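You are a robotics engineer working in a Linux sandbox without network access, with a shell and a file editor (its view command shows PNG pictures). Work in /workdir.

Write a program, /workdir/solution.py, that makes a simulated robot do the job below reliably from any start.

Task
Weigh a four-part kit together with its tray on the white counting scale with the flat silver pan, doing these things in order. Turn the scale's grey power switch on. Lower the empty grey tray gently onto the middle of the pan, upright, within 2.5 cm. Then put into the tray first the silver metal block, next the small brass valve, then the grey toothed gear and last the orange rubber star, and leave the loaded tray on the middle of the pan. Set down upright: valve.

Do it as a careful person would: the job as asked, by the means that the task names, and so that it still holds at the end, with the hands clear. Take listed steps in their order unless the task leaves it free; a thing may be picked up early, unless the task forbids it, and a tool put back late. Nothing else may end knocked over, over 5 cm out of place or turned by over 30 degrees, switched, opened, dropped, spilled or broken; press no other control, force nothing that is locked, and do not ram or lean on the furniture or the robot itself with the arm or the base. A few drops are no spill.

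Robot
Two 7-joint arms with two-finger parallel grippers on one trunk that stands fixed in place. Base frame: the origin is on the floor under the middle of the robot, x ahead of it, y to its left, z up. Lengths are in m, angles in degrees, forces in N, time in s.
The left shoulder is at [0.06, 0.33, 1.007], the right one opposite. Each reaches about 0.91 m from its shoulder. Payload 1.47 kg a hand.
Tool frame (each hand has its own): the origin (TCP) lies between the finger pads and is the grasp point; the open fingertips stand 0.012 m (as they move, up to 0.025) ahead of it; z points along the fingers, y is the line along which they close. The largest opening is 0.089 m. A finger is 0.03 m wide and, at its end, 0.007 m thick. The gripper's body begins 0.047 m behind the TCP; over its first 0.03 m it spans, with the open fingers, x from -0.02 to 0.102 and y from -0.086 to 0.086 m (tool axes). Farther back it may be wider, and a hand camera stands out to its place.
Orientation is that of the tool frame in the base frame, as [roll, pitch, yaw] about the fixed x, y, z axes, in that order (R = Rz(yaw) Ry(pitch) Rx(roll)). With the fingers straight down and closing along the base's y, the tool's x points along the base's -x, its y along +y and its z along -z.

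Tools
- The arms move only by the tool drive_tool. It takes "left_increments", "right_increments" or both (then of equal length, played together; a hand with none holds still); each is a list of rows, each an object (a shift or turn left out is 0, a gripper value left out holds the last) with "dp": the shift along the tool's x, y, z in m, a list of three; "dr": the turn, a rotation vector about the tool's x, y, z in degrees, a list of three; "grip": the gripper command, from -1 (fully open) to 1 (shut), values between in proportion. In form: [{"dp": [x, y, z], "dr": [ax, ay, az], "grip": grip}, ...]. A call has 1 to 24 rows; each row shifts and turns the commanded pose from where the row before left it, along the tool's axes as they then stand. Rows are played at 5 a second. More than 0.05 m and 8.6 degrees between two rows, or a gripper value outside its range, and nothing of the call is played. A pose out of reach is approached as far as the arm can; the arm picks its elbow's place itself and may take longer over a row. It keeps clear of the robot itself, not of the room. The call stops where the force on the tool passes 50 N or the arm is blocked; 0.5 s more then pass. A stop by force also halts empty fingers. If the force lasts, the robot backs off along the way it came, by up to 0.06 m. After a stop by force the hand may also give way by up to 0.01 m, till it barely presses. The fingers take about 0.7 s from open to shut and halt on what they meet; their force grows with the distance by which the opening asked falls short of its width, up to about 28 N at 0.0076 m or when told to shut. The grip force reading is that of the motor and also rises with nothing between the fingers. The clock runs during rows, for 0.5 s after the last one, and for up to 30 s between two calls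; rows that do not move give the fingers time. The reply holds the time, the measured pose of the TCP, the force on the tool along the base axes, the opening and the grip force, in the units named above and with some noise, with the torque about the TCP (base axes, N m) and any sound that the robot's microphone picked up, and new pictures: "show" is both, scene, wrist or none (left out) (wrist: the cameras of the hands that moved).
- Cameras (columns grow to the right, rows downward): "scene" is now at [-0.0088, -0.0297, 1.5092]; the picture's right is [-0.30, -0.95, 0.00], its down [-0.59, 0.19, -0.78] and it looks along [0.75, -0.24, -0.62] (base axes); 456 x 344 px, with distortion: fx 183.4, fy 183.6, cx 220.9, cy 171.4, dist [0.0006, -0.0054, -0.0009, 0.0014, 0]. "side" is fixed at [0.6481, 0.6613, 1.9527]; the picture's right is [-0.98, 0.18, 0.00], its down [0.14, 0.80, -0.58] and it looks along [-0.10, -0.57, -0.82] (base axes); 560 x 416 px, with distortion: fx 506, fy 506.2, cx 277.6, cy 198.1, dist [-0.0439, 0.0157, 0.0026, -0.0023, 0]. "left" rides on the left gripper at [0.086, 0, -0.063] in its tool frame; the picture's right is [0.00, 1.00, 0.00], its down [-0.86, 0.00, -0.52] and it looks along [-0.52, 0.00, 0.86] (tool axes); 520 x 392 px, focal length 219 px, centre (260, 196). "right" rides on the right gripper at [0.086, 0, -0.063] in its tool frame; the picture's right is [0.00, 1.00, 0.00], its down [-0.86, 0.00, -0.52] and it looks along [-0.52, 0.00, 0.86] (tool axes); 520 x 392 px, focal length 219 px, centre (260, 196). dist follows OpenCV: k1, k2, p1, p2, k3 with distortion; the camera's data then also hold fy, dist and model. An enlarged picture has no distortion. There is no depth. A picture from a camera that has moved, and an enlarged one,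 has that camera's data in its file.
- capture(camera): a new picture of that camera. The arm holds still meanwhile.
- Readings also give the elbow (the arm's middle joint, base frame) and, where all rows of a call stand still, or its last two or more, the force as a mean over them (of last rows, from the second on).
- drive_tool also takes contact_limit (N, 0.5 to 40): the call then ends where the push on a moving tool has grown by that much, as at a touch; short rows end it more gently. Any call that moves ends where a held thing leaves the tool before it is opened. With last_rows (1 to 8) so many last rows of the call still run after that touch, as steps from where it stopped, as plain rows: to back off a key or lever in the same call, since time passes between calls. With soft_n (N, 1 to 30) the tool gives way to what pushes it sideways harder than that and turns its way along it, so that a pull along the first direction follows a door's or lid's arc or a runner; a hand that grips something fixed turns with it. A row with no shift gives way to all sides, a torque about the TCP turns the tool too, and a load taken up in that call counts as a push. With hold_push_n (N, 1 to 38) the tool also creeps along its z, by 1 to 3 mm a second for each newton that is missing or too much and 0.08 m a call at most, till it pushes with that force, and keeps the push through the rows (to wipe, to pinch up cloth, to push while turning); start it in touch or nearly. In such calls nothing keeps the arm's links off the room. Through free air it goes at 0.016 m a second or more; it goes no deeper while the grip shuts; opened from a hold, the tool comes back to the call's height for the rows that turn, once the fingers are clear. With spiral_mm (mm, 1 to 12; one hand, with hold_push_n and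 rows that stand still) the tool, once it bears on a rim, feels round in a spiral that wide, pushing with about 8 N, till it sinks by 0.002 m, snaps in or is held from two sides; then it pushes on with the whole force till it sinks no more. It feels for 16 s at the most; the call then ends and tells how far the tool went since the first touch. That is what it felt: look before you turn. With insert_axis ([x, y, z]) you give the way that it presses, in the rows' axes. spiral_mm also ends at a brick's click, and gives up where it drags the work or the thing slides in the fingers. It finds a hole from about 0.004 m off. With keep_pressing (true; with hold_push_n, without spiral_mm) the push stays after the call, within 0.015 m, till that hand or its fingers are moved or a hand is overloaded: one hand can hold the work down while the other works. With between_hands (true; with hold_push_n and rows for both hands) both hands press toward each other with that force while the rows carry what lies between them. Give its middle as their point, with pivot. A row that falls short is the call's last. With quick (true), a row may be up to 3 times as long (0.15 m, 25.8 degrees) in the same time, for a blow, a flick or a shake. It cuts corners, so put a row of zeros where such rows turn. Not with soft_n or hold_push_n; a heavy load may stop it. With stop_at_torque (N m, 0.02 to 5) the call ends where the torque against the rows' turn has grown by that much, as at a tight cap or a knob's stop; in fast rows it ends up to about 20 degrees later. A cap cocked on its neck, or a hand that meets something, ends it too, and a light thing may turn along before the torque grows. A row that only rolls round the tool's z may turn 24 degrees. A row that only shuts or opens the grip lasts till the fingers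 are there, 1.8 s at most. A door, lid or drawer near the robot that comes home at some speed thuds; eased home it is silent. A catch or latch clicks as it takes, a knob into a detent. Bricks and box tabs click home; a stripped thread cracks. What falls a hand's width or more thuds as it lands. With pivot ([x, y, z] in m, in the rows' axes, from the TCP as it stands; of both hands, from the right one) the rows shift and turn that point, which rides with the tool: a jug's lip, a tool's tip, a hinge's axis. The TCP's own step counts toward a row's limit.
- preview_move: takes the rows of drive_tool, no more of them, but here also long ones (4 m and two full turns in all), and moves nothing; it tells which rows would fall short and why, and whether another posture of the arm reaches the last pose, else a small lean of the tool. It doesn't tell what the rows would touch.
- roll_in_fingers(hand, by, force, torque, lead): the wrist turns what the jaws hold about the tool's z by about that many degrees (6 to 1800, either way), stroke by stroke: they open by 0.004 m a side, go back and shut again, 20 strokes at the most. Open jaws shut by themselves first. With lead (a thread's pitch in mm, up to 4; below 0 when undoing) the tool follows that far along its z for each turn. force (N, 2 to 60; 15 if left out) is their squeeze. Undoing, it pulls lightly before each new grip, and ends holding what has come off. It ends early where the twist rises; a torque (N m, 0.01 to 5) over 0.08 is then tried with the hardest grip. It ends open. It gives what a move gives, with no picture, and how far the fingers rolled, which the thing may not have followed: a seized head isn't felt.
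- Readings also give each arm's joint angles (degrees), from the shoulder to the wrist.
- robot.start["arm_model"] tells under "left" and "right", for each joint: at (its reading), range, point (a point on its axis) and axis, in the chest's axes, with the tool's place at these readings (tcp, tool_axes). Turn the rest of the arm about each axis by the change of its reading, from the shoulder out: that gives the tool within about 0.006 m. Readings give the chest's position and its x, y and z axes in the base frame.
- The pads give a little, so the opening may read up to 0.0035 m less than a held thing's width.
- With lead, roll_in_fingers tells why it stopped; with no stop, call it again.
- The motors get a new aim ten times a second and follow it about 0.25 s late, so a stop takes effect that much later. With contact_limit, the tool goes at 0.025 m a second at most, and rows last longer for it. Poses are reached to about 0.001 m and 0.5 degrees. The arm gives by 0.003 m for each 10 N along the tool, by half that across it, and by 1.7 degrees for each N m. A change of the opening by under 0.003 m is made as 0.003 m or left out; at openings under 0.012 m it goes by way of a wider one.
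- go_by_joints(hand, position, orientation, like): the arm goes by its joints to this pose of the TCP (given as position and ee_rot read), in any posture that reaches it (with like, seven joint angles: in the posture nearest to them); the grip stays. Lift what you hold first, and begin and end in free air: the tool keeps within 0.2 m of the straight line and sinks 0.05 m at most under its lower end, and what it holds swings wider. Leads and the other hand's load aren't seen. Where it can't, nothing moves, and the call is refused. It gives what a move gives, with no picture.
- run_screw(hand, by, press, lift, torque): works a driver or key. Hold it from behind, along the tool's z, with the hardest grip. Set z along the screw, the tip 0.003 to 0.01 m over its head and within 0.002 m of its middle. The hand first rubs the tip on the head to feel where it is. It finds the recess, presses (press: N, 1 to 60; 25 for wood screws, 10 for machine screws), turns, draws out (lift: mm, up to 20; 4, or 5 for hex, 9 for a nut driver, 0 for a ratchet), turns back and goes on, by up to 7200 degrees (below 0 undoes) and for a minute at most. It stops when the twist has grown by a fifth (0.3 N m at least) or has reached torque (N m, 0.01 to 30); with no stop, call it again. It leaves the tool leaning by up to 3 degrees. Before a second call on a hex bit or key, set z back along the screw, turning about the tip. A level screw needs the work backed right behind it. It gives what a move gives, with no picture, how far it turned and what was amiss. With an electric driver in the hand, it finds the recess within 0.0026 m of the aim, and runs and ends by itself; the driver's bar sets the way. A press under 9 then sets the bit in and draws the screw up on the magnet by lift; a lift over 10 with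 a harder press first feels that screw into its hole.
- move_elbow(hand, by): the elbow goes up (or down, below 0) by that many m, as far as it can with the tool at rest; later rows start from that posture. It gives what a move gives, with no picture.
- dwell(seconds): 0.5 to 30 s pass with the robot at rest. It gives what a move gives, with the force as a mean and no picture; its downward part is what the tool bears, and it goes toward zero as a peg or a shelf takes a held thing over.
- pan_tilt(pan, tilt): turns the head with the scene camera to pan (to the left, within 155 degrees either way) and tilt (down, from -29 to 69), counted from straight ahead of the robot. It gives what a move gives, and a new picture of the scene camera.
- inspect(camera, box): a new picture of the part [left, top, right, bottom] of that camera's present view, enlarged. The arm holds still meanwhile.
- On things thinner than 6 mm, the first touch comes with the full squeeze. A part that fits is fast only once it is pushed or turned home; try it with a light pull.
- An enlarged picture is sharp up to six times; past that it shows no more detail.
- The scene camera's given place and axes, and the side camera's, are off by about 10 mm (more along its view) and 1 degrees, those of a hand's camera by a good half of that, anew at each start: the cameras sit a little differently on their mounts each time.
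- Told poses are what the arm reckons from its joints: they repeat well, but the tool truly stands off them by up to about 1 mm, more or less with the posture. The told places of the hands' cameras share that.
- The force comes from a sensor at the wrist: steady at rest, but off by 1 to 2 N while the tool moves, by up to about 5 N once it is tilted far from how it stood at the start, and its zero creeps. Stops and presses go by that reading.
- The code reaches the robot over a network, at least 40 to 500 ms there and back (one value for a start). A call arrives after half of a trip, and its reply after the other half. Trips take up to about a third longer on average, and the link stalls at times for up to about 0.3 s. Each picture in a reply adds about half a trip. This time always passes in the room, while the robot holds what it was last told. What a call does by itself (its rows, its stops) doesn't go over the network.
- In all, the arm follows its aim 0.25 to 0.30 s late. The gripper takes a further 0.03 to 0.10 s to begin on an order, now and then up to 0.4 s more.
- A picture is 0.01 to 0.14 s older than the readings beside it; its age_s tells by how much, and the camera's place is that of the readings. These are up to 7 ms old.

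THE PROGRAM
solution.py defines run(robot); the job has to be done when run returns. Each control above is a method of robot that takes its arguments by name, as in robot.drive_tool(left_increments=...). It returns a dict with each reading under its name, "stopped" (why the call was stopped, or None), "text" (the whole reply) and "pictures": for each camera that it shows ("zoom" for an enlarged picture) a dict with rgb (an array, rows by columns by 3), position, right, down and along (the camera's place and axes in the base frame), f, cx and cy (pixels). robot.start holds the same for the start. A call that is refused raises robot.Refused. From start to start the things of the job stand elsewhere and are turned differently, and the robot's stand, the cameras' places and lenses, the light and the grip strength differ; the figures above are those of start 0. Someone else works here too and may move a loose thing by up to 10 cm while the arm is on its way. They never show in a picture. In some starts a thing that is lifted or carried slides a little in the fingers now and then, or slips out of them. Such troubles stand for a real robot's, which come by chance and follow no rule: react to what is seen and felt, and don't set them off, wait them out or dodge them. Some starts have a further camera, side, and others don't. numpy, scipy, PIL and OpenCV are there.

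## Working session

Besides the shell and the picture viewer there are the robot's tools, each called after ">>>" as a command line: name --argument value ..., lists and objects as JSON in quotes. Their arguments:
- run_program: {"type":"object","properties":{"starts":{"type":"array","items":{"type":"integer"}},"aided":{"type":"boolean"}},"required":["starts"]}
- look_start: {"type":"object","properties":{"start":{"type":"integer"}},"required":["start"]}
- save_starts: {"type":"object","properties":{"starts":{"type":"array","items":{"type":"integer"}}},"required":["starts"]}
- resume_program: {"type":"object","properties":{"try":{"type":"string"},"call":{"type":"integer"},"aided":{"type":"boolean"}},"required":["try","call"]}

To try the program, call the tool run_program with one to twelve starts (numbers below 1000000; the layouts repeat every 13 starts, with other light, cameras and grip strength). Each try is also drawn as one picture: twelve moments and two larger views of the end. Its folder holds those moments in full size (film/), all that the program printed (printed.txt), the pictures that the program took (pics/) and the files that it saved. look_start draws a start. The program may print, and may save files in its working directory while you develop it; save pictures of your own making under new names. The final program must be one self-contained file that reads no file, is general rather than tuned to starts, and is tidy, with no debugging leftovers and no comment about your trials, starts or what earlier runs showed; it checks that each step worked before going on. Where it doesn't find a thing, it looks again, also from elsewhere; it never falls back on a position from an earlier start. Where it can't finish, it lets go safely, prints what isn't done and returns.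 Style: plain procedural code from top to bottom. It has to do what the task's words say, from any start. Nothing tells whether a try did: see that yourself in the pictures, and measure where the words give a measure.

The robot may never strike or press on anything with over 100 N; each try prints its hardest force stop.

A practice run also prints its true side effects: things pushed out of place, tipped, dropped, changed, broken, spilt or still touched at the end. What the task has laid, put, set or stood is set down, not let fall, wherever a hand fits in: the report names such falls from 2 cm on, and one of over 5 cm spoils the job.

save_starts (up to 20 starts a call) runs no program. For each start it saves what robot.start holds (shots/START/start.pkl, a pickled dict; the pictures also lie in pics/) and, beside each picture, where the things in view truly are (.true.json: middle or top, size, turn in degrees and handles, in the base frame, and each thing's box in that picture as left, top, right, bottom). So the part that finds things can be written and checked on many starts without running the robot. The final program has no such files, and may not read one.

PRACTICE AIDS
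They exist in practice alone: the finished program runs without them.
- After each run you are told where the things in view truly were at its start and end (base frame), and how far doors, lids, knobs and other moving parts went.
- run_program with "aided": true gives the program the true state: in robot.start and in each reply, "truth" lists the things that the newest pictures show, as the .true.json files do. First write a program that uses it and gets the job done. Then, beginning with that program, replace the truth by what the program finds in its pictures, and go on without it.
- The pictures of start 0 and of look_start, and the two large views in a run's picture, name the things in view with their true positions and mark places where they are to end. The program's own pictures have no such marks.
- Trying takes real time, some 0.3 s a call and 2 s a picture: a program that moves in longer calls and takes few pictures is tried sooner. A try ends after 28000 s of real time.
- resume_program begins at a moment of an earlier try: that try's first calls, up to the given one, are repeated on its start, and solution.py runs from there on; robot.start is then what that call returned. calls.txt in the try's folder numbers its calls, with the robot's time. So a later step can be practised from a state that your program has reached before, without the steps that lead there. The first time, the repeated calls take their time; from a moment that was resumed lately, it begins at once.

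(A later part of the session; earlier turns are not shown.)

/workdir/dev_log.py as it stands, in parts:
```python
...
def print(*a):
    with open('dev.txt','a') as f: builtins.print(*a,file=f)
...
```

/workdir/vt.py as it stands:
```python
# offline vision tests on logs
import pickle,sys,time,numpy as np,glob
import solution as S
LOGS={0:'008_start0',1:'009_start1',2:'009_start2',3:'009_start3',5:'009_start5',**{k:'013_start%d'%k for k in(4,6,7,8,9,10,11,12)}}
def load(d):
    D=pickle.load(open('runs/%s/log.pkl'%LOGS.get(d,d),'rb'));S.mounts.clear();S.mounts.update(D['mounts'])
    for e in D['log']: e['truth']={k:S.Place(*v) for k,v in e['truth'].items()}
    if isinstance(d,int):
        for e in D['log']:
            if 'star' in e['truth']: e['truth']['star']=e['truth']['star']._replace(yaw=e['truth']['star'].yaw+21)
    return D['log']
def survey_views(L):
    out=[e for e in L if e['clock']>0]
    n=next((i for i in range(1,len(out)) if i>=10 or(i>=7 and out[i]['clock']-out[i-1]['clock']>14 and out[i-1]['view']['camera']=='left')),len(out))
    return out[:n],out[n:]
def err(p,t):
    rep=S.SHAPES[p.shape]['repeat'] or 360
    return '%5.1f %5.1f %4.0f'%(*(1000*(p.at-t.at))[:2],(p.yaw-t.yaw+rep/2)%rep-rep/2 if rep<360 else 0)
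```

>>> run_program --starts '[7,3]' --aided true

```text
start 7: the program ran to its end; ended at 629 s after 314 calls; force stops 1, the hardest at 110 N; side effects: none; picture: runs/014_start7/film.png
truly, at the start (base frame, m): counting scale power switch middle [0.326, -0.147, 0.843], turned to 0.0 degrees (shut 0.0, open 90.0); counting tray middle [0.381, -0.561, 0.82], turned -90.0 degrees; scale pan top [0.48, -0.25, 0.926], turned -90.0 degrees; valve block middle [0.55, 0.173, 0.822], turned -140.0 degrees; counting tray top [0.381, -0.561, 0.804], turned -90.0 degrees; poppet valve middle [0.31, -0.21, 0.82], turned 45.0 degrees; hardened pump gear middle [0.376, -0.057, 0.809], turned -48.0 degrees; coupling spider middle [0.371, 0.14, 0.807], turned -131.0 degrees; scale pan middle [0.48, -0.25, 0.921], slid to -0.0 (shut 0.0, open 0.005); poppet stem middle [0.31, -0.21, 0.854], slid to -0.0 (shut 0.0, open 0.008); counting scale sample button middle [0.329, -0.305, 0.84], slid to -0.0 (shut 0.0, open 0.004); counting scale tare button middle [0.329, -0.245, 0.84], slid to -0.0 (shut 0.0, open 0.004)
truly, at the end (base frame, m): counting scale power switch middle [0.326, -0.146, 0.843], turned to 90.0 degrees (shut 0.0, open 90.0); counting tray middle [0.478, -0.25, 0.945], turned 1.0 degrees; scale pan top [0.48, -0.25, 0.925], turned -90.0 degrees; valve block middle [0.507, -0.29, 0.952], turned -180.0 degrees; counting tray top [0.478, -0.25, 0.929], turned 1.0 degrees; poppet valve middle [0.521, -0.205, 0.949], turned -20.0 degrees; hardened pump gear middle [0.448, -0.219, 0.938], turned -147.0 degrees; coupling spider middle [0.438, -0.3, 0.936], turned 127.0 degrees; air decay tester sealing pad middle [0.52, 0.41,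 1.06], slid to 0.0 (shut 0.0, open 0.08); air decay tester test button middle [0.369, 0.455, 0.841], slid to -0.0 (shut 0.0, open 0.004); counting scale sample button middle [0.329, -0.305, 0.84], slid to -0.0 (shut 0.0, open 0.004)
truly, parts that move: counting scale power switch turns from 0 (shut) to 90 (open) degrees: 0 at the start, 0 to 90 on the way, 90 at the end; scale pan slides from 0 (shut) to 5 (open) mm: -0 at the start, -0 to 0.5 on the way, 0.5 at the end; poppet stem slides from 0 (shut) to 8 (open) mm: -0 at the start, -0 to -0 on the way, -0 at the end; counting scale sample button slides from 0 (shut) to 4 (open) mm: -0 at the start, -0 to -0 on the way, -0 at the end; counting scale tare button slides from 0 (shut) to 4 (open) mm: -0 at the start, -0 to -0 on the way, -0 at the end; air decay tester sealing pad slides from 0 (shut) to 80 (open) mm: 0 at the start, 0 to 0 on the way, 0 at the end; air decay tester test button slides from 0 (shut) to 4 (open) mm: -0 at the start, -0 to -0 on the way, -0 at the end; length gauge power switch turns from 0 (shut) to 90 (open) degrees: 0 at the start, 0 to 0 on the way, 0 at the end

start 3: the program ran to its end; ended at 1533 s after 779 calls; force stops 0; side effects: none; picture: runs/014_start3/film.png
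truly, at the start (base frame, m): counting scale power switch middle [0.444, -0.37, 0.843], turned to 0.0 degrees (shut 0.0, open 90.0); counting tray middle [0.142, -0.675, 0.82], turned -135.0 degrees; scale pan top [0.481, -0.552, 0.926], turned -135.0 degrees; valve block middle [0.63, -0.2, 0.822], turned -169.0 degrees; counting tray top [0.142, -0.675, 0.804], turned -135.0 degrees; poppet valve middle [0.566, -0.274, 0.82], turned 47.0 degrees; hardened pump gear middle [0.704, -0.099, 0.809], turned 13.0 degrees; coupling spider middle [0.651, -0.418, 0.807], turned -61.0 degrees; scale pan middle [0.481, -0.552, 0.921], slid to -0.0 (shut 0.0, open 0.005); counting scale tare button middle [0.377, -0.441, 0.84], slid to -0.0 (shut 0.0, open 0.004); counting scale sample button middle [0.335, -0.484, 0.84], slid to -0.0 (shut 0.0, open 0.004); poppet stem middle [0.566, -0.274, 0.854], slid to -0.0 (shut 0.0, open 0.008)
truly, at the end (base frame, m): counting scale power switch middle [0.445, -0.369, 0.843], turned to 90.0 degrees (shut 0.0, open 90.0); counting tray middle [0.479, -0.554, 0.946], turned -45.0 degrees; scale pan top [0.481, -0.552, 0.926], turned -135.0 degrees; valve block middle [0.62, -0.268, 0.822], turned -179.0 degrees; counting tray top [0.479, -0.554, 0.93], turned -45.0 degrees; poppet valve middle [0.565, -0.275, 0.82], turned 48.0 degrees; hardened pump gear middle [0.704, -0.099, 0.809], turned 13.0 degrees; coupling spider middle [0.651, -0.418, 0.807], turned -61.0 degrees; scale pan middle [0.481, -0.552, 0.921], slid to 0.0001 (shut 0.0, open 0.005); counting scale sample button middle [0.335, -0.484, 0.84], slid to -0.0 (shut 0.0, open 0.004); counting scale tare button middle [0.377, -0.441, 0.84], slid to -0.0 (shut 0.0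, open 0.004)
truly, parts that move: counting scale power switch turns from 0 (shut) to 90 (open) degrees: 0 at the start, 0 to 90 on the way, 90 at the end; scale pan slides from 0 (shut) to 5 (open) mm: -0 at the start, -0 to 0.1 on the way, 0.1 at the end; counting scale tare button slides from 0 (shut) to 4 (open) mm: -0 at the start, -0 to -0 on the way, -0 at the end; counting scale sample button slides from 0 (shut) to 4 (open) mm: -0 at the start, -0 to -0 on the way, -0 at the end; poppet stem slides from 0 (shut) to 8 (open) mm: -0 at the start, -0 to -0 on the way, -0 at the end; length gauge power switch turns from 0 (shut) to 90 (open) degrees: 0 at the start, 0 to 0 on the way, 0 at the end; length gauge probe slides from 0 (shut) to 80 (open) mm: 0 at the start, 0 to 0 on the way, 0 at the end; coils drawer slides from 0 (shut) to 359 (open) mm: 0 at the start, 0 to 0 on the way, 0 at the end
```

```bash
cd /workdir; grep -v "   short" runs/014_start7/dev.txt | cut -c1-170; echo; grep -v "   short" runs/014_start3/dev.txt | cut -c1-170 | head -50; tail -3 runs/014_start3/dev.txt
```

```text
   near 76.9 scale 1.50 7mm
   near 76.9 tester 1.47 8mm
   see 76.9 tray 9 1.25  -0,-0,0/0 4s
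   see 76.9 silencer 9 1.61  [0.131 0.262 0.   ] 0 22s
   see 76.9 block 9 1.30  -0,-1,0/-0 21s
   see 76.9 valve 9 1.50  0,0,0/-0 1s
   see 76.9 gear 9 2.21  0,0,0/3 4s
   see 76.9 star 9 1.82  0,-1,0/0 4s
survey ['scale -1,-0,0/0', 'tester -1,0,0/0']
115.1 valve left cost 14.1 open 0.044 lean 24 twist 49 11 [-0.1   0.31  0.  ] 1.0s
   see 126.4 valve 1 1.30  1,0,0/-0 0s
   near 132.5 valve 0.62 1mm
   grip True 0.0311 27.9 put z 0.8445
   stop 149.6 l  the force on the tool changed  [0.3684, 0.0659, 0.8442] [-0.5, -0.2, 0.1] 0.0311
   see 159.4 valve 1 1.84  1,-0,0/-0 0s
   stop 189.0 l  the torque grew by the amount ['heard: click'] [0.3026, -0.1539, 0.8476] [-1.1, 1.2, -3.9] 0.0115
   stop 221.9 l  the force on the tool passed   [0.3594, 0.467, 1.1495] [-3.5, 1.0, -1.0] 0.0885
221.9 tray right cost 2.0 open 0.028 lean 0 twist -44 2 [0.    0.    0.126] 22.2s
   see 227.8 tray 1 1.86  -1,-0,0/0 1s
   near 235.2 tray 0.32 7mm
   grip False 0.0277 0.1 put z 0.9596
the tray is no longer where it was
   see 261.7 tray 3 1.96  0,-1,0/-0 3s
261.7 tray right cost 2.0 open 0.028 lean 0 twist 44 81 [0.    0.    0.126] 5.8s
   see 270.5 tray 1 1.74  -0,-2,0/-0 1s
   near 277.9 tray 0.30 4mm
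   grip True 0.0039 25.9 put z 0.9596
   stop 296.2 r  the force on the tool changed  [0.5574, -0.2506, 0.9598] [0.7, 0.4, -1.1] 0.0039
   see 307.5 tray 1 1.54  27,-22,0/0 1s
307.5 tray right cost 1.7 open 0.028 lean 0 twist 5 3 [0.    0.    0.126] 1.9s
   see 313.6 tray 1 1.42  0,-4,0/0 1s
313.6 tray right cost 1.7 open 0.028 lean 0 twist 3 3 [0.    0.    0.126] 3.0s
   see 318.9 tray 1 1.59  1,-3,0/0 1s
   near 326.1 tray 0.31 3mm
   grip True 0.0039 25.2 put z 0.9596
   see 339.2 tray 1 1.62  0,-0,0/-0 1s
339.2 block right cost 14.0 open 0.062 lean 32 twist -6 -5 [ 0.028 -0.04   0.13 ] 3.3s
   see 347.1 block 1 1.50  1,1,0/-1 0s
   near 353.6 block 0.76 0mm
   grip True 0.0501 27.9 put z 0.9661
   near 365.0 tray 0.87 1mm
   stop 372.1 r  the force on the tool changed  [0.4952, -0.2902, 0.966] [0.6, 1.2, -2.0] 0.0501
   see 380.9 block 1 1.39  0,-0,0/0 0s
380.9 valve right cost 1.9 open 0.056 lean 0 twist 2 -14 [0.043 0.044 0.13 ] 4.1s
   see 389.5 valve 1 1.52  1,0,0/-0 0s
   near 395.9 valve 1.12 2mm
   grip True 0.0316 28.2 put z 0.9705
   near 406.6 tray 0.88 3mm
   stop 413.5 r  the force on the tool changed  [0.5222, -0.2055, 0.9711] [0.5, 0.5, -1.5] 0.0316
   see 422.9 valve 1 1.67  -1,-1,0/-0 0s
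422.9 gear right cost 4.8 open 0.083 lean -16 twist 44 -30 [-0.033  0.031  0.13 ] 3.3s
   see 430.8 gear 1 1.62  1,-1,0/3 0s
   near 436.8 gear 0.78 5mm
   grip True 0.058 27.7 put z 0.9568
   near 448.5 tray 0.62 2mm
   stop 455.4 r  the force on the tool changed  [0.4475, -0.2191, 0.9565] [0.3, 0.5, -1.9] 0.058
   see 465.3 gear 1 1.37  0,-1,1/3 0s
465.3 star right cost 4.9 open 0.065 lean 0 twist 52 1 [-0.04  -0.049  0.13 ] 4.1s
   see 473.7 star 1 1.85  1,1,0/0 0s
   near 480.1 star 1.85 1mm
   grip True 0.0389 27.8 put z 0.9563
   near 491.8 tray 0.57 6mm
the star goes back: its way or its goal has changed
   stop 507.7 r  the force on the tool changed  [0.3717, 0.1406, 0.8265] [0.5, 0.8, 0.8] 0.0389
   see 538.6 star 3 1.95  1,-0,0/0 1s
   see 560.1 tray 3 1.62  -0,-1,1/-0 2s
   see 560.1 block 3 1.44  -1,-1,1/1 1s
   see 560.1 gear 3 2.04  0,-1,1/3 0s
560.1 star right cost 4.8 open 0.065 lean 0 twist 52 1 [-0.041 -0.049  0.13 ] 7.2s
   see 573.1 star 1 1.92  1,0,0/0 0s
   near 579.3 star 1.95 1mm
   grip True 0.0389 27.1 put z 0.9563
   near 591.5 tray 0.59 3mm
   stop 598.5 r  the force on the tool changed  [0.4384, -0.2997, 0.9563] [0.2, 0.3, 0.6] 0.0389
   see 607.8 star 1 1.93  0,-0,1/-0 0s
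   see 620.2 tray 3 1.64  -0,-0,1/-0 2s
   see 620.2 block 3 1.54  -0,-0,1/0 1s
   see 620.2 valve 3 1.48  0,-2,1/-0 0s
   see 620.2 gear 3 1.97  1,-0,1/3 0s
   see 620.2 star 3 1.88  0,0,1/-0 0s
Done: the scale is on and the loaded tray is on the middle of its pan.
mounts {'left': [-0.4, -1.1, -10.7, 0.2, -0.6, -0.3], 'right': [7.8, -7.8, 1.6, -0.3, -0.2, 0.7]}

   near 67.8 scale 1.55 7mm
   near 67.8 tester 1.57 8mm
   see 67.8 tray 10 1.53  1,-0,0/-0 6s
   see 67.8 silencer 10 1.50  [0.131 0.281 0.   ] 315 24s
   see 67.8 block 10 1.40  -1,-1,0/0 23s
   see 67.8 valve 10 1.68  -1,-1,0/-0 2s
   see 67.8 gear 10 1.78  0,-0,0/3 5s
   see 67.8 star 10 1.82  -0,-1,0/0 4s
survey ['scale -1,-1,0/-0', 'tester -1,-0,0/0']
   stop 128.4 r  the torque grew by the amount ['heard: click'] [0.4229, -0.3579, 0.8478] [-0.6, 0.4, -0.3] 0.012
149.4 tray right cost 1.8 open 0.028 lean 0 twist -48 -5 [0.    0.    0.126] 1.7s
   see 156.3 tray 1 1.66  -1,0,0/-0 1s
   near 163.6 tray 0.28 5mm
   grip False 0.0283 0.0 put z 0.9596
the tray is no longer where it was
   see 183.0 tray 3 1.78  -0,-1,0/0 3s
183.0 tray right cost 1.9 open 0.028 lean 0 twist 41 75 [0.    0.    0.126] 5.6s
   see 191.7 tray 1 1.61  -1,-2,0/-0 1s
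   near 198.9 tray 0.29 3mm
   grip False 0.0276 0.0 put z 0.9596
the tray is no longer where it was
   see 218.3 tray 3 1.82  -0,-1,0/-0 3s
218.3 tray right cost 1.9 open 0.028 lean 0 twist 41 75 [0.    0.    0.126] 5.8s
   see 226.8 tray 1 1.61  -1,-2,0/-0 1s
   near 234.1 tray 0.34 4mm
   grip True 0.004 26.5 put z 0.9596
   stop 251.0 r  the force on the tool changed  [0.5352, -0.6081, 0.9719] [-0.2, -0.4, -2.0] 0.004
   stop 252.6 r  the force on the tool changed  [0.5354, -0.6082, 0.9717] [-0.7, -0.1, 0.2] 0.004
   see 263.1 tray 1 1.68  -0,-1,0/0 1s
263.1 block right cost 3.4 open 0.074 lean 0 twist -1 -11 [ 0.029 -0.042  0.13 ] 3.9s
   see 271.4 block 1 1.38  0,-2,0/-0 1s
   near 277.8 block 0.75 2mm
   grip True 0.0501 28.2 put z 0.9616
   stop 283.2 r  the held thing left the tool;  [0.6297, -0.2022, 0.9535] [-0.3, -0.2, -0.5] 0.0
the block slipped out
   see 301.4 valve 3 1.73  0,-2,0/-0 0s
   see 301.4 block 3 1.56  0,-1,0/0 7s
301.4 block right cost 3.5 open 0.074 lean 0 twist -1 -11 [ 0.029 -0.042  0.13 ] 8.8s
   see 315.1 block 1 1.49  0,-1,0/-0 0s
   near 321.3 block 0.63 0mm
   grip True 0.0501 27.5 put z 0.9616
   stop 328.5 r  the held thing left the tool; ['heard: thud'] [0.6024, -0.2773, 1.0224] [-0.3, -0.7, -0.3] 0.0
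the block slipped out
   see 347.8 valve 3 1.61  -0,-2,0/-0 0s
   see 347.8 block 3 1.67  -1,-1,0/0 7s
347.8 block right cost 4.0 open 0.074 lean 0 twist -3 -11 [ 0.029 -0.042  0.13 ] 9.4s
   see 362.2 block 1 1.45  0,-1,0/-0 0s
   near 368.7 block 0.68 2mm
   grip True 0.0501 27.6 put z 0.9616
   near 379.9 tray 0.83 7mm
   see 1524.0 tray 3 1.60  0,-1,0/0 2s
Stopped: too many tries. Not done: block, valve, gear, star.
mounts {'left': [-1.1, -3.2, -9.9, -0.2, 0.4, -0.1], 'right': [8.2, -2.6, -1.2, -0.2, -0.6, 0.2]}
```

```bash
cd /workdir && awk '$1>185 && $1<230' runs/014_start7/joints.txt | cut -c1-190; grep -n " 2[012][0-9]\.[0-9]" runs/014_start7/calls.txt | cut -c1-150 | head -30; ls runs/014_start7/film; python3 -c "
from vt import *
L=load('014_start7')
for e in L:
    if 225<e['clock']<345: print(e['clock'],e['truth']['tray'].at,e['truth']['tray'].yaw,e['world']['tray'][1].round(3))
"
```

```text
185.1 l [ 0.303 -0.151  0.85 ] [143  18 167] [ 56  45  29  80 -46  95 -93] [0.17 0.12 1.18] 0.012 27.2 [-0.3, 2.8, -6.3]
189.0 l [ 0.303 -0.154  0.848] [128  15 162] [  66   59   24   58  -49  113 -102] [0.15 0.07 1.12] 0.0115 28.3 [-1.1, 1.2, -3.9]
190.4 l [ 0.303 -0.154  0.848] [128  15 162] [  66   59   24   58  -49  113 -102] [0.15 0.07 1.12] 0.0277 0.0 [0.2, 0.1, -0.5]
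192.7 l [ 0.277 -0.154  0.848] [128  15 162] [ 58  64  47  59 -63 122 -94] [0.18 0.07 1.1 ] 0.0277 0.0 [0.2, 0.4, -0.2]
195.4 l [ 0.277 -0.147  0.851] [180  23 180] [ 12  36  69 117 -66  65 -64] [0.23 0.24 1.23] 0.0277 0.0 [0.0, -0.3, -0.1]
196.6 l [ 0.277 -0.147  0.851] [180  23 180] [ 12  37  69 117 -66  65 -64] [0.23 0.24 1.23] 0.0277 0.0 [-0.1, -0.1, 0.0]
198.6 l [ 0.278 -0.147  0.897] [ 180   23 -180] [  8  33  76 115 -61  68 -69] [0.22 0.26 1.24] 0.0277 0.1 [-0.1, 0.1, -0.3]
200.4 l [ 0.278 -0.146  1.02 ] [ 180   23 -180] [  0  26  89 105 -50  79 -80] [0.19 0.28 1.27] 0.0277 0.1 [-0.1, -0.1, -0.1]
202.0 l [ 0.277 -0.146  1.02 ] [ 180   23 -180] [  0  26  89 105 -50  79 -80] [0.19 0.28 1.27] 0.0885 0.0 [-0.1, -0.1, -0.1]
209.2 l [ 0.22  -0.172  1.021] [-178  -66  -29] [-62   5 153 132 -86  57 120] [0.07 0.3  1.3 ] 0.0885 0.0 [-0.5, -0.9, -0.2]
211.2 l [ 0.217 -0.172  0.918] [180 -70 -20] [-59 -14 151 130 -87  58 140] [0.02 0.22 1.28] 0.0885 0.0 [-0.4, -0.5, 0.0]
217.9 l [0.249 0.549 1.188] [-180    0   30] [-93  80 159  97 -50 153  66] [0.06 0.61 1.11] 0.0885 0.1 [0.3, 0.0, 0.0]
219.1 l [0.249 0.549 1.188] [-180    0   30] [-93  80 159  97 -50 153  66] [0.06 0.61 1.11] 0.0885 0.1 [0.2, 0.0, 0.0]
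221.9 l [0.359 0.467 1.15 ] [-133   32   20] [-92  14 105  99 -45 132  10] [0.11 0.39 1.3 ] 0.0885 0.0 [-3.5, 1.0, -1.0]
224.6 r [ 0.249 -0.55   1.186] [180   0 -30] [ 21 -46 -35 107 -26 112  15] [-0.1  -0.42  1.24] 0.0277 0.0 [0.5, 0.5, 0.1]
227.8 r [ 0.284 -0.562  0.983] [180   0 -90] [  3 -40 -40 141 -26  74  68] [-0.1  -0.37  1.26] 0.0277 0.0 [0.7, 0.6, 0.2]
96:96 200.4 s drive_tool
97:97 202.0 s drive_tool
98:98 202.4 s preview_move
99:99 202.7 s preview_move
100:100 203.0 s preview_move
101:101 203.3 s preview_move
102:102 203.6 s preview_move
103:103 209.2 s drive_tool
104:104 211.2 s drive_tool
105:105 211.5 s capture
106:106 217.9 s drive_tool
107:107 219.1 s drive_tool
108:108 221.9 s go_by_joints
109:109 222.8 s preview_move
110:110 224.6 s drive_tool
111:111 227.8 s drive_tool
112:112 228.0 s capture
00_0s.png
01_34s.png
02_59s.png
03_77s.png
04_135s.png
05_173s.png
06_222s.png
07_280s.png
08_349s.png
09_411s.png
10_508s.png
11_629s.png
227.8 [ 0.381 -0.561  0.8  ] 0.0 [ 0.381 -0.561  0.8  ]
235.2 [ 0.381 -0.561  0.8  ] 0.0 [ 0.38  -0.561  0.8  ]Traceback (most recent call last):
  File "<string>", line 5, in <module>
    if 225<e['clock']<345: print(e['clock'],e['truth']['tray'].at,e['truth']['tray'].yaw,e['world']['tray'][1].round(3))
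                                                                                         ~~~~~~~~~~^^^^^^^^
KeyError: 'tray'
```

View /workdir/runs/014_start7/film.png

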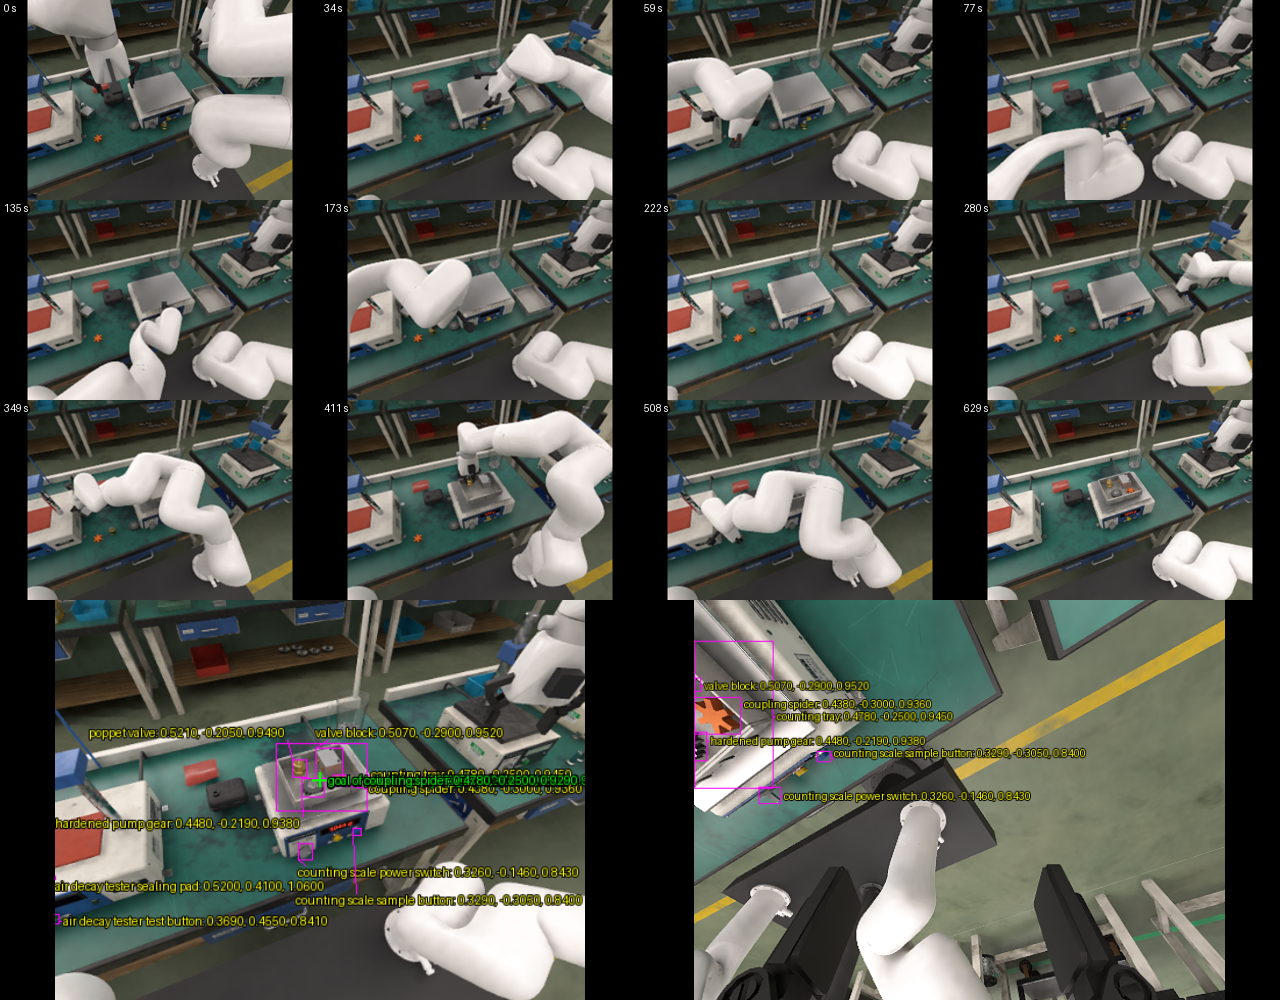

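```bash
cd /workdir && for d in runs/013_* runs/014_*; do echo $d $(grep -c go_by $d/calls.txt); for t in $(grep go_by $d/calls.txt | awk '{print $2}' | head -4); do grep -B1 "^$t " $d/joints.txt | head -1 | cut -c1-110; done; done; python3 -c "
from vt import *
L=load('014_start7')
for e in L:
    if 285<e['clock']<345: print(e['clock'],e['truth']['tray'].at,e['truth']['tray'].yaw,e['world']['tray'][1].round(3))
st=pickle.load(open('shots/7/start.pkl','rb'));print([j['range'] for j in st['arm_model']['left']['joints']] if 'joints' in st['arm_model']['left'] else st['arm_model']['left'])
"
```

```text
runs/013_start10 11
41.8 r [ 0.249 -0.549  1.19 ] [180   0 -30] [ 70 -72 -29 100 -47 140  51] [-0.01 -0.59  1.14] 0.089 [0.2, -0.3
46.9 l [0.354 0.46  1.026] [-180  -40    0] [ -7 -67 -27 166 -12  41 -19] [-0.19  0.32  1.16] 0.089 [0.0, -0.1
52.5 l [0.422 0.238 1.033] [-180  -30   80] [-44 -36  60 125   1  76  91] [-0.02  0.19  1.26] 0.089 [0.0, 0.1,
58.0 l [0.631 0.2   1.042] [180 -20   0] [-37  10  56 104 -18  52  25] [0.15 0.34 1.29] 0.089 [-0.3, -0.1, 0.2
runs/013_start11 7
7.7 l [0.25  0.55  1.187] [180   0  30] [-13 -34 -21 108 -12 104  -4] [-0.07  0.32  1.28] 0.0887 [0.0, 0.0, 0.
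39.3 r [ 0.249 -0.549  1.187] [-180    0  -30] [ 58 -67 -33 102 -42 131  42] [-0.05 -0.56  1.16] 0.0887 [-0.1,
45.4 l [0.683 0.04  1.024] [180 -40 -45] [-12  22  39 101   3  24 -27] [0.21 0.33 1.26] 0.0887 [0.1, 0.6, -0.5
49.6 l [ 0.566 -0.153  1.033] [-180  -30   15] [ 47  38   8  60 -34  73  76] [0.2  0.16 1.21] 0.0887 [0.4, 0.5
runs/013_start12 10
39.7 r [ 0.248 -0.548  1.19 ] [-180    0  -30] [ 55 -65 -34 102 -41 130  40] [-0.06 -0.55  1.17] 0.0888 [0.1, 
44.2 l [0.404 0.511 1.026] [-180  -40    0] [ -2 -48 -33 157  -7  30 -28] [-0.13  0.35  1.24] 0.0888 [-0.4, -0
49.3 l [0.472 0.287 1.033] [-180  -30   80] [-47 -23  59 122 -11  71  94] [0.03 0.23 1.29] 0.0888 [-0.2, 0.2, 
54.4 l [0.681 0.25  1.042] [-180  -20    0] [-39  22  57  93 -28  56  25] [0.2  0.38 1.27] 0.0888 [-0.1, -0.1,
runs/013_start4 8
48.3 r [ 0.25  -0.55   1.185] [-180    0  -30] [ 55 -65 -34 103 -42 130  40] [-0.06 -0.55  1.17] 0.0887 [-0.1,
53.8 l [0.354 0.51  1.027] [180 -40   0] [ -6 -61 -35 161 -14  39 -27] [-0.18  0.33  1.19] 0.0887 [-0.1, 0.3, 
60.5 l [0.422 0.287 1.031] [180 -30  80] [-41 -37  53 130  -2  72  86] [-0.03  0.2   1.26] 0.0887 [0.1, -0.2, 
67.1 l [0.631 0.251 1.041] [180 -20   0] [-33   6  43 106  -9  50  15] [0.14 0.34 1.3 ] 0.0887 [0.1, 0.0, 0.3]
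runs/013_start6 6
41.8 r [ 0.249 -0.55   1.186] [-180    0  -30] [ 54 -65 -34 103 -41 129  39] [-0.06 -0.55  1.17] 0.0888 [0.1, 
48.2 l [0.682 0.039 1.026] [180 -40 -45] [ 11  18  14 100  23  27 -40] [0.2  0.29 1.27] 0.0888 [-0.6, 0.0, 0.1
53.0 l [ 0.566 -0.153  1.032] [180 -30  15] [ 60  37 -14  62 -20  69  70] [0.18 0.15 1.21] 0.0888 [-0.1, 0.5, 
57.7 l [ 0.648 -0.291  1.023] [-180  -50  -45] [ 41  54  11  51 -18  26  11] [0.26 0.15 1.14] 0.0888 [-0.2, 0.
runs/013_start7 5
43.1 r [ 0.247 -0.55   1.186] [-180    0  -30] [-15 -34 -20 109 -12 104  -4] [-0.07 -0.32  1.28] 0.0888 [0.0, 
50.4 l [0.205 0.311 1.027] [180 -40   0] [ 100 -111   11  167  -36  123   75] [0.1  0.62 0.95] 0.0888 [0.0, -0
56.2 l [0.272 0.087 1.032] [-180  -30   80] [ 67 -12  -4 119 -18  97 145] [0.06 0.34 1.3 ] 0.0888 [0.2, 0.4, 0
62.1 l [0.48  0.049 1.042] [-180  -20    0] [ 67  -8 -27 117 -20  56  49] [0.08 0.33 1.3 ] 0.0888 [-0.1, 0.0, 
runs/013_start8 11
8.1 l [0.25  0.55  1.185] [-180    0   30] [-13 -34 -21 108 -12 104  -4] [-0.07  0.32  1.28] 0.0888 [0.3, 0.3,
45.1 r [ 0.25  -0.55   1.186] [-180    0  -30] [ 57 -66 -34 102 -42 131  41] [-0.05 -0.56  1.17] 0.0888 [0.0, 
50.0 l [0.355 0.51  1.027] [180 -40   0] [-27 -53 -15 161  20  40 -51] [-0.13  0.25  1.23] 0.0888 [0.8, 0.3, 0
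55.8 l [0.422 0.287 1.032] [-180  -30   80] [-63 -63  61 129  25  78  62] [-0.01  0.09  1.16] 0.0888 [-0.2, 1.
runs/013_start9 10
38.8 r [ 0.25  -0.551  1.186] [180   0 -30] [ 68 -72 -30 100 -46 139  50] [-0.01 -0.59  1.14] 0.0888 [0.1, -0.
43.5 l [0.355 0.459 1.026] [180 -40   0] [-10 -66 -23 167  -6  40 -24] [-0.19  0.31  1.17] 0.0888 [-1.2, 0.0, 
48.4 l [0.423 0.237 1.033] [180 -30  80] [-49 -42  62 125   7  76  85] [-0.02  0.17  1.24] 0.0888 [0.1, -0.3, 
53.4 l [0.631 0.201 1.042] [-180  -20    0] [-48  15  69 103 -26  55  30] [0.16 0.37 1.28] 0.0888 [-0.5, -0.3,
runs/014_start3 6
43.3 r [ 0.249 -0.548  1.186] [-180    0  -30] [ 52 -64 -35 104 -40 128  38] [-0.07 -0.54  1.18] 0.0888 0.0 [-
49.7 l [0.672 0.035 1.029] [-180  -40  -44] [  8  17  17 103  21  24 -37] [0.19 0.29 1.27] 0.0888 0.0 [0.2, 0.
54.5 l [ 0.557 -0.158  1.033] [180 -30  16] [ 58  37  -9  61 -23  71  73] [0.18 0.15 1.21] 0.0888 0.0 [0.8, 0.
59.2 l [ 0.629 -0.28   1.026] [-180  -40  -45] [ 42  55  13  43 -17  43   9] [0.25 0.14 1.13] 0.0888 0.1 [0.5,
runs/014_start7 12
46.0 r [ 0.248 -0.55   1.186] [180   0 -30] [-14 -34 -20 108 -12 104  -4] [-0.07 -0.32  1.28] 0.0888 0.1 [0.0,
53.3 l [0.208 0.313 1.026] [180 -40  -1] [ 101 -112   10  167  -37  123   74] [0.1  0.62 0.94] 0.0888 0.0 [-0.
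59.0 l [0.271 0.09  1.032] [-180  -30   79] [ 69 -13  -6 120 -19  97 145] [0.06 0.34 1.3 ] 0.0888 0.1 [0.1, 0.
64.8 l [0.479 0.048 1.042] [-180  -20   -1] [ 70  -8 -29 118 -20  55  48] [0.08 0.34 1.3 ] 0.0888 0.0 [-0.1, 0
307.5 [ 0.478 -0.25   0.926] 90.0 [ 0.479 -0.25   0.926]
313.6 [ 0.478 -0.25   0.926] 90.0 [ 0.505 -0.272  0.926]
318.9 [ 0.478 -0.25   0.926] 90.0 [ 0.478 -0.254  0.926]
326.1 [ 0.478 -0.25   0.926] 90.0 [ 0.479 -0.253  0.926]
339.2 [ 0.478 -0.25   0.926] 91.0 [ 0.479 -0.25   0.926]
{'at': [49.68, -2.82, 4.36, 85.28, 0.2, 97.53, -125.9], 'range': [[-175.0, 175.0], [-116.0, 118.0], [-175.0, 175.0], [-3.0, 181.0], [-175.0, 175.0], [-95.0, 178.0], [-175.0, 175.0]], 'point': [[0.06, 0.33, 0.0], [0.06, 0.33, 0.0], [0.0507, 0.341, 0.2926], [0.0815, 0.2985, 0.2952], [0.2746, 0.0317, 0.4169], [0.2746, 0.0317, 0.4169], [0.3192, -0.0298, 0.3199]], 'axis': [[0.0, 0.0, -1.0], [0.7625, 0.647, 0.0], [0.0318, -0.0375, -0.9988], [0.8093, 0.5873, 0.0037], [-0.5819, 0.8027, -0.1311], [0.8096, 0.587, 0.0002], [-0.0002, -0.0001, 1.0]], 'slides': [False, False, False, False, False, False, False], 'tcp': [0.3192, -0.0298, 0.1701], 'tool_axes': [[-1.0, -0.0008, -0.0002], [-0.0008, 1.0, 0.0001], [0.0002, 0.0001, -1.0]]}
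```

```bash
cd /workdir && wc -l src/*.py && ls runs | tail -20
```

```text
  207 src/1_shapes.py
  196 src/2_motion.py
  124 src/3_vision.py
  175 src/4_find.py
   83 src/5_look.py
  136 src/6_plan.py
  109 src/7_pick.py
  132 src/8_job.py
 1162 total
009_start1
009_start2
009_start3
009_start4
009_start5
009_start7
010_start4
010_start7
011_start4
012_start7
013_start10
013_start11
013_start12
013_start4
013_start6
013_start7
013_start8
013_start9
014_start3
014_start7
```

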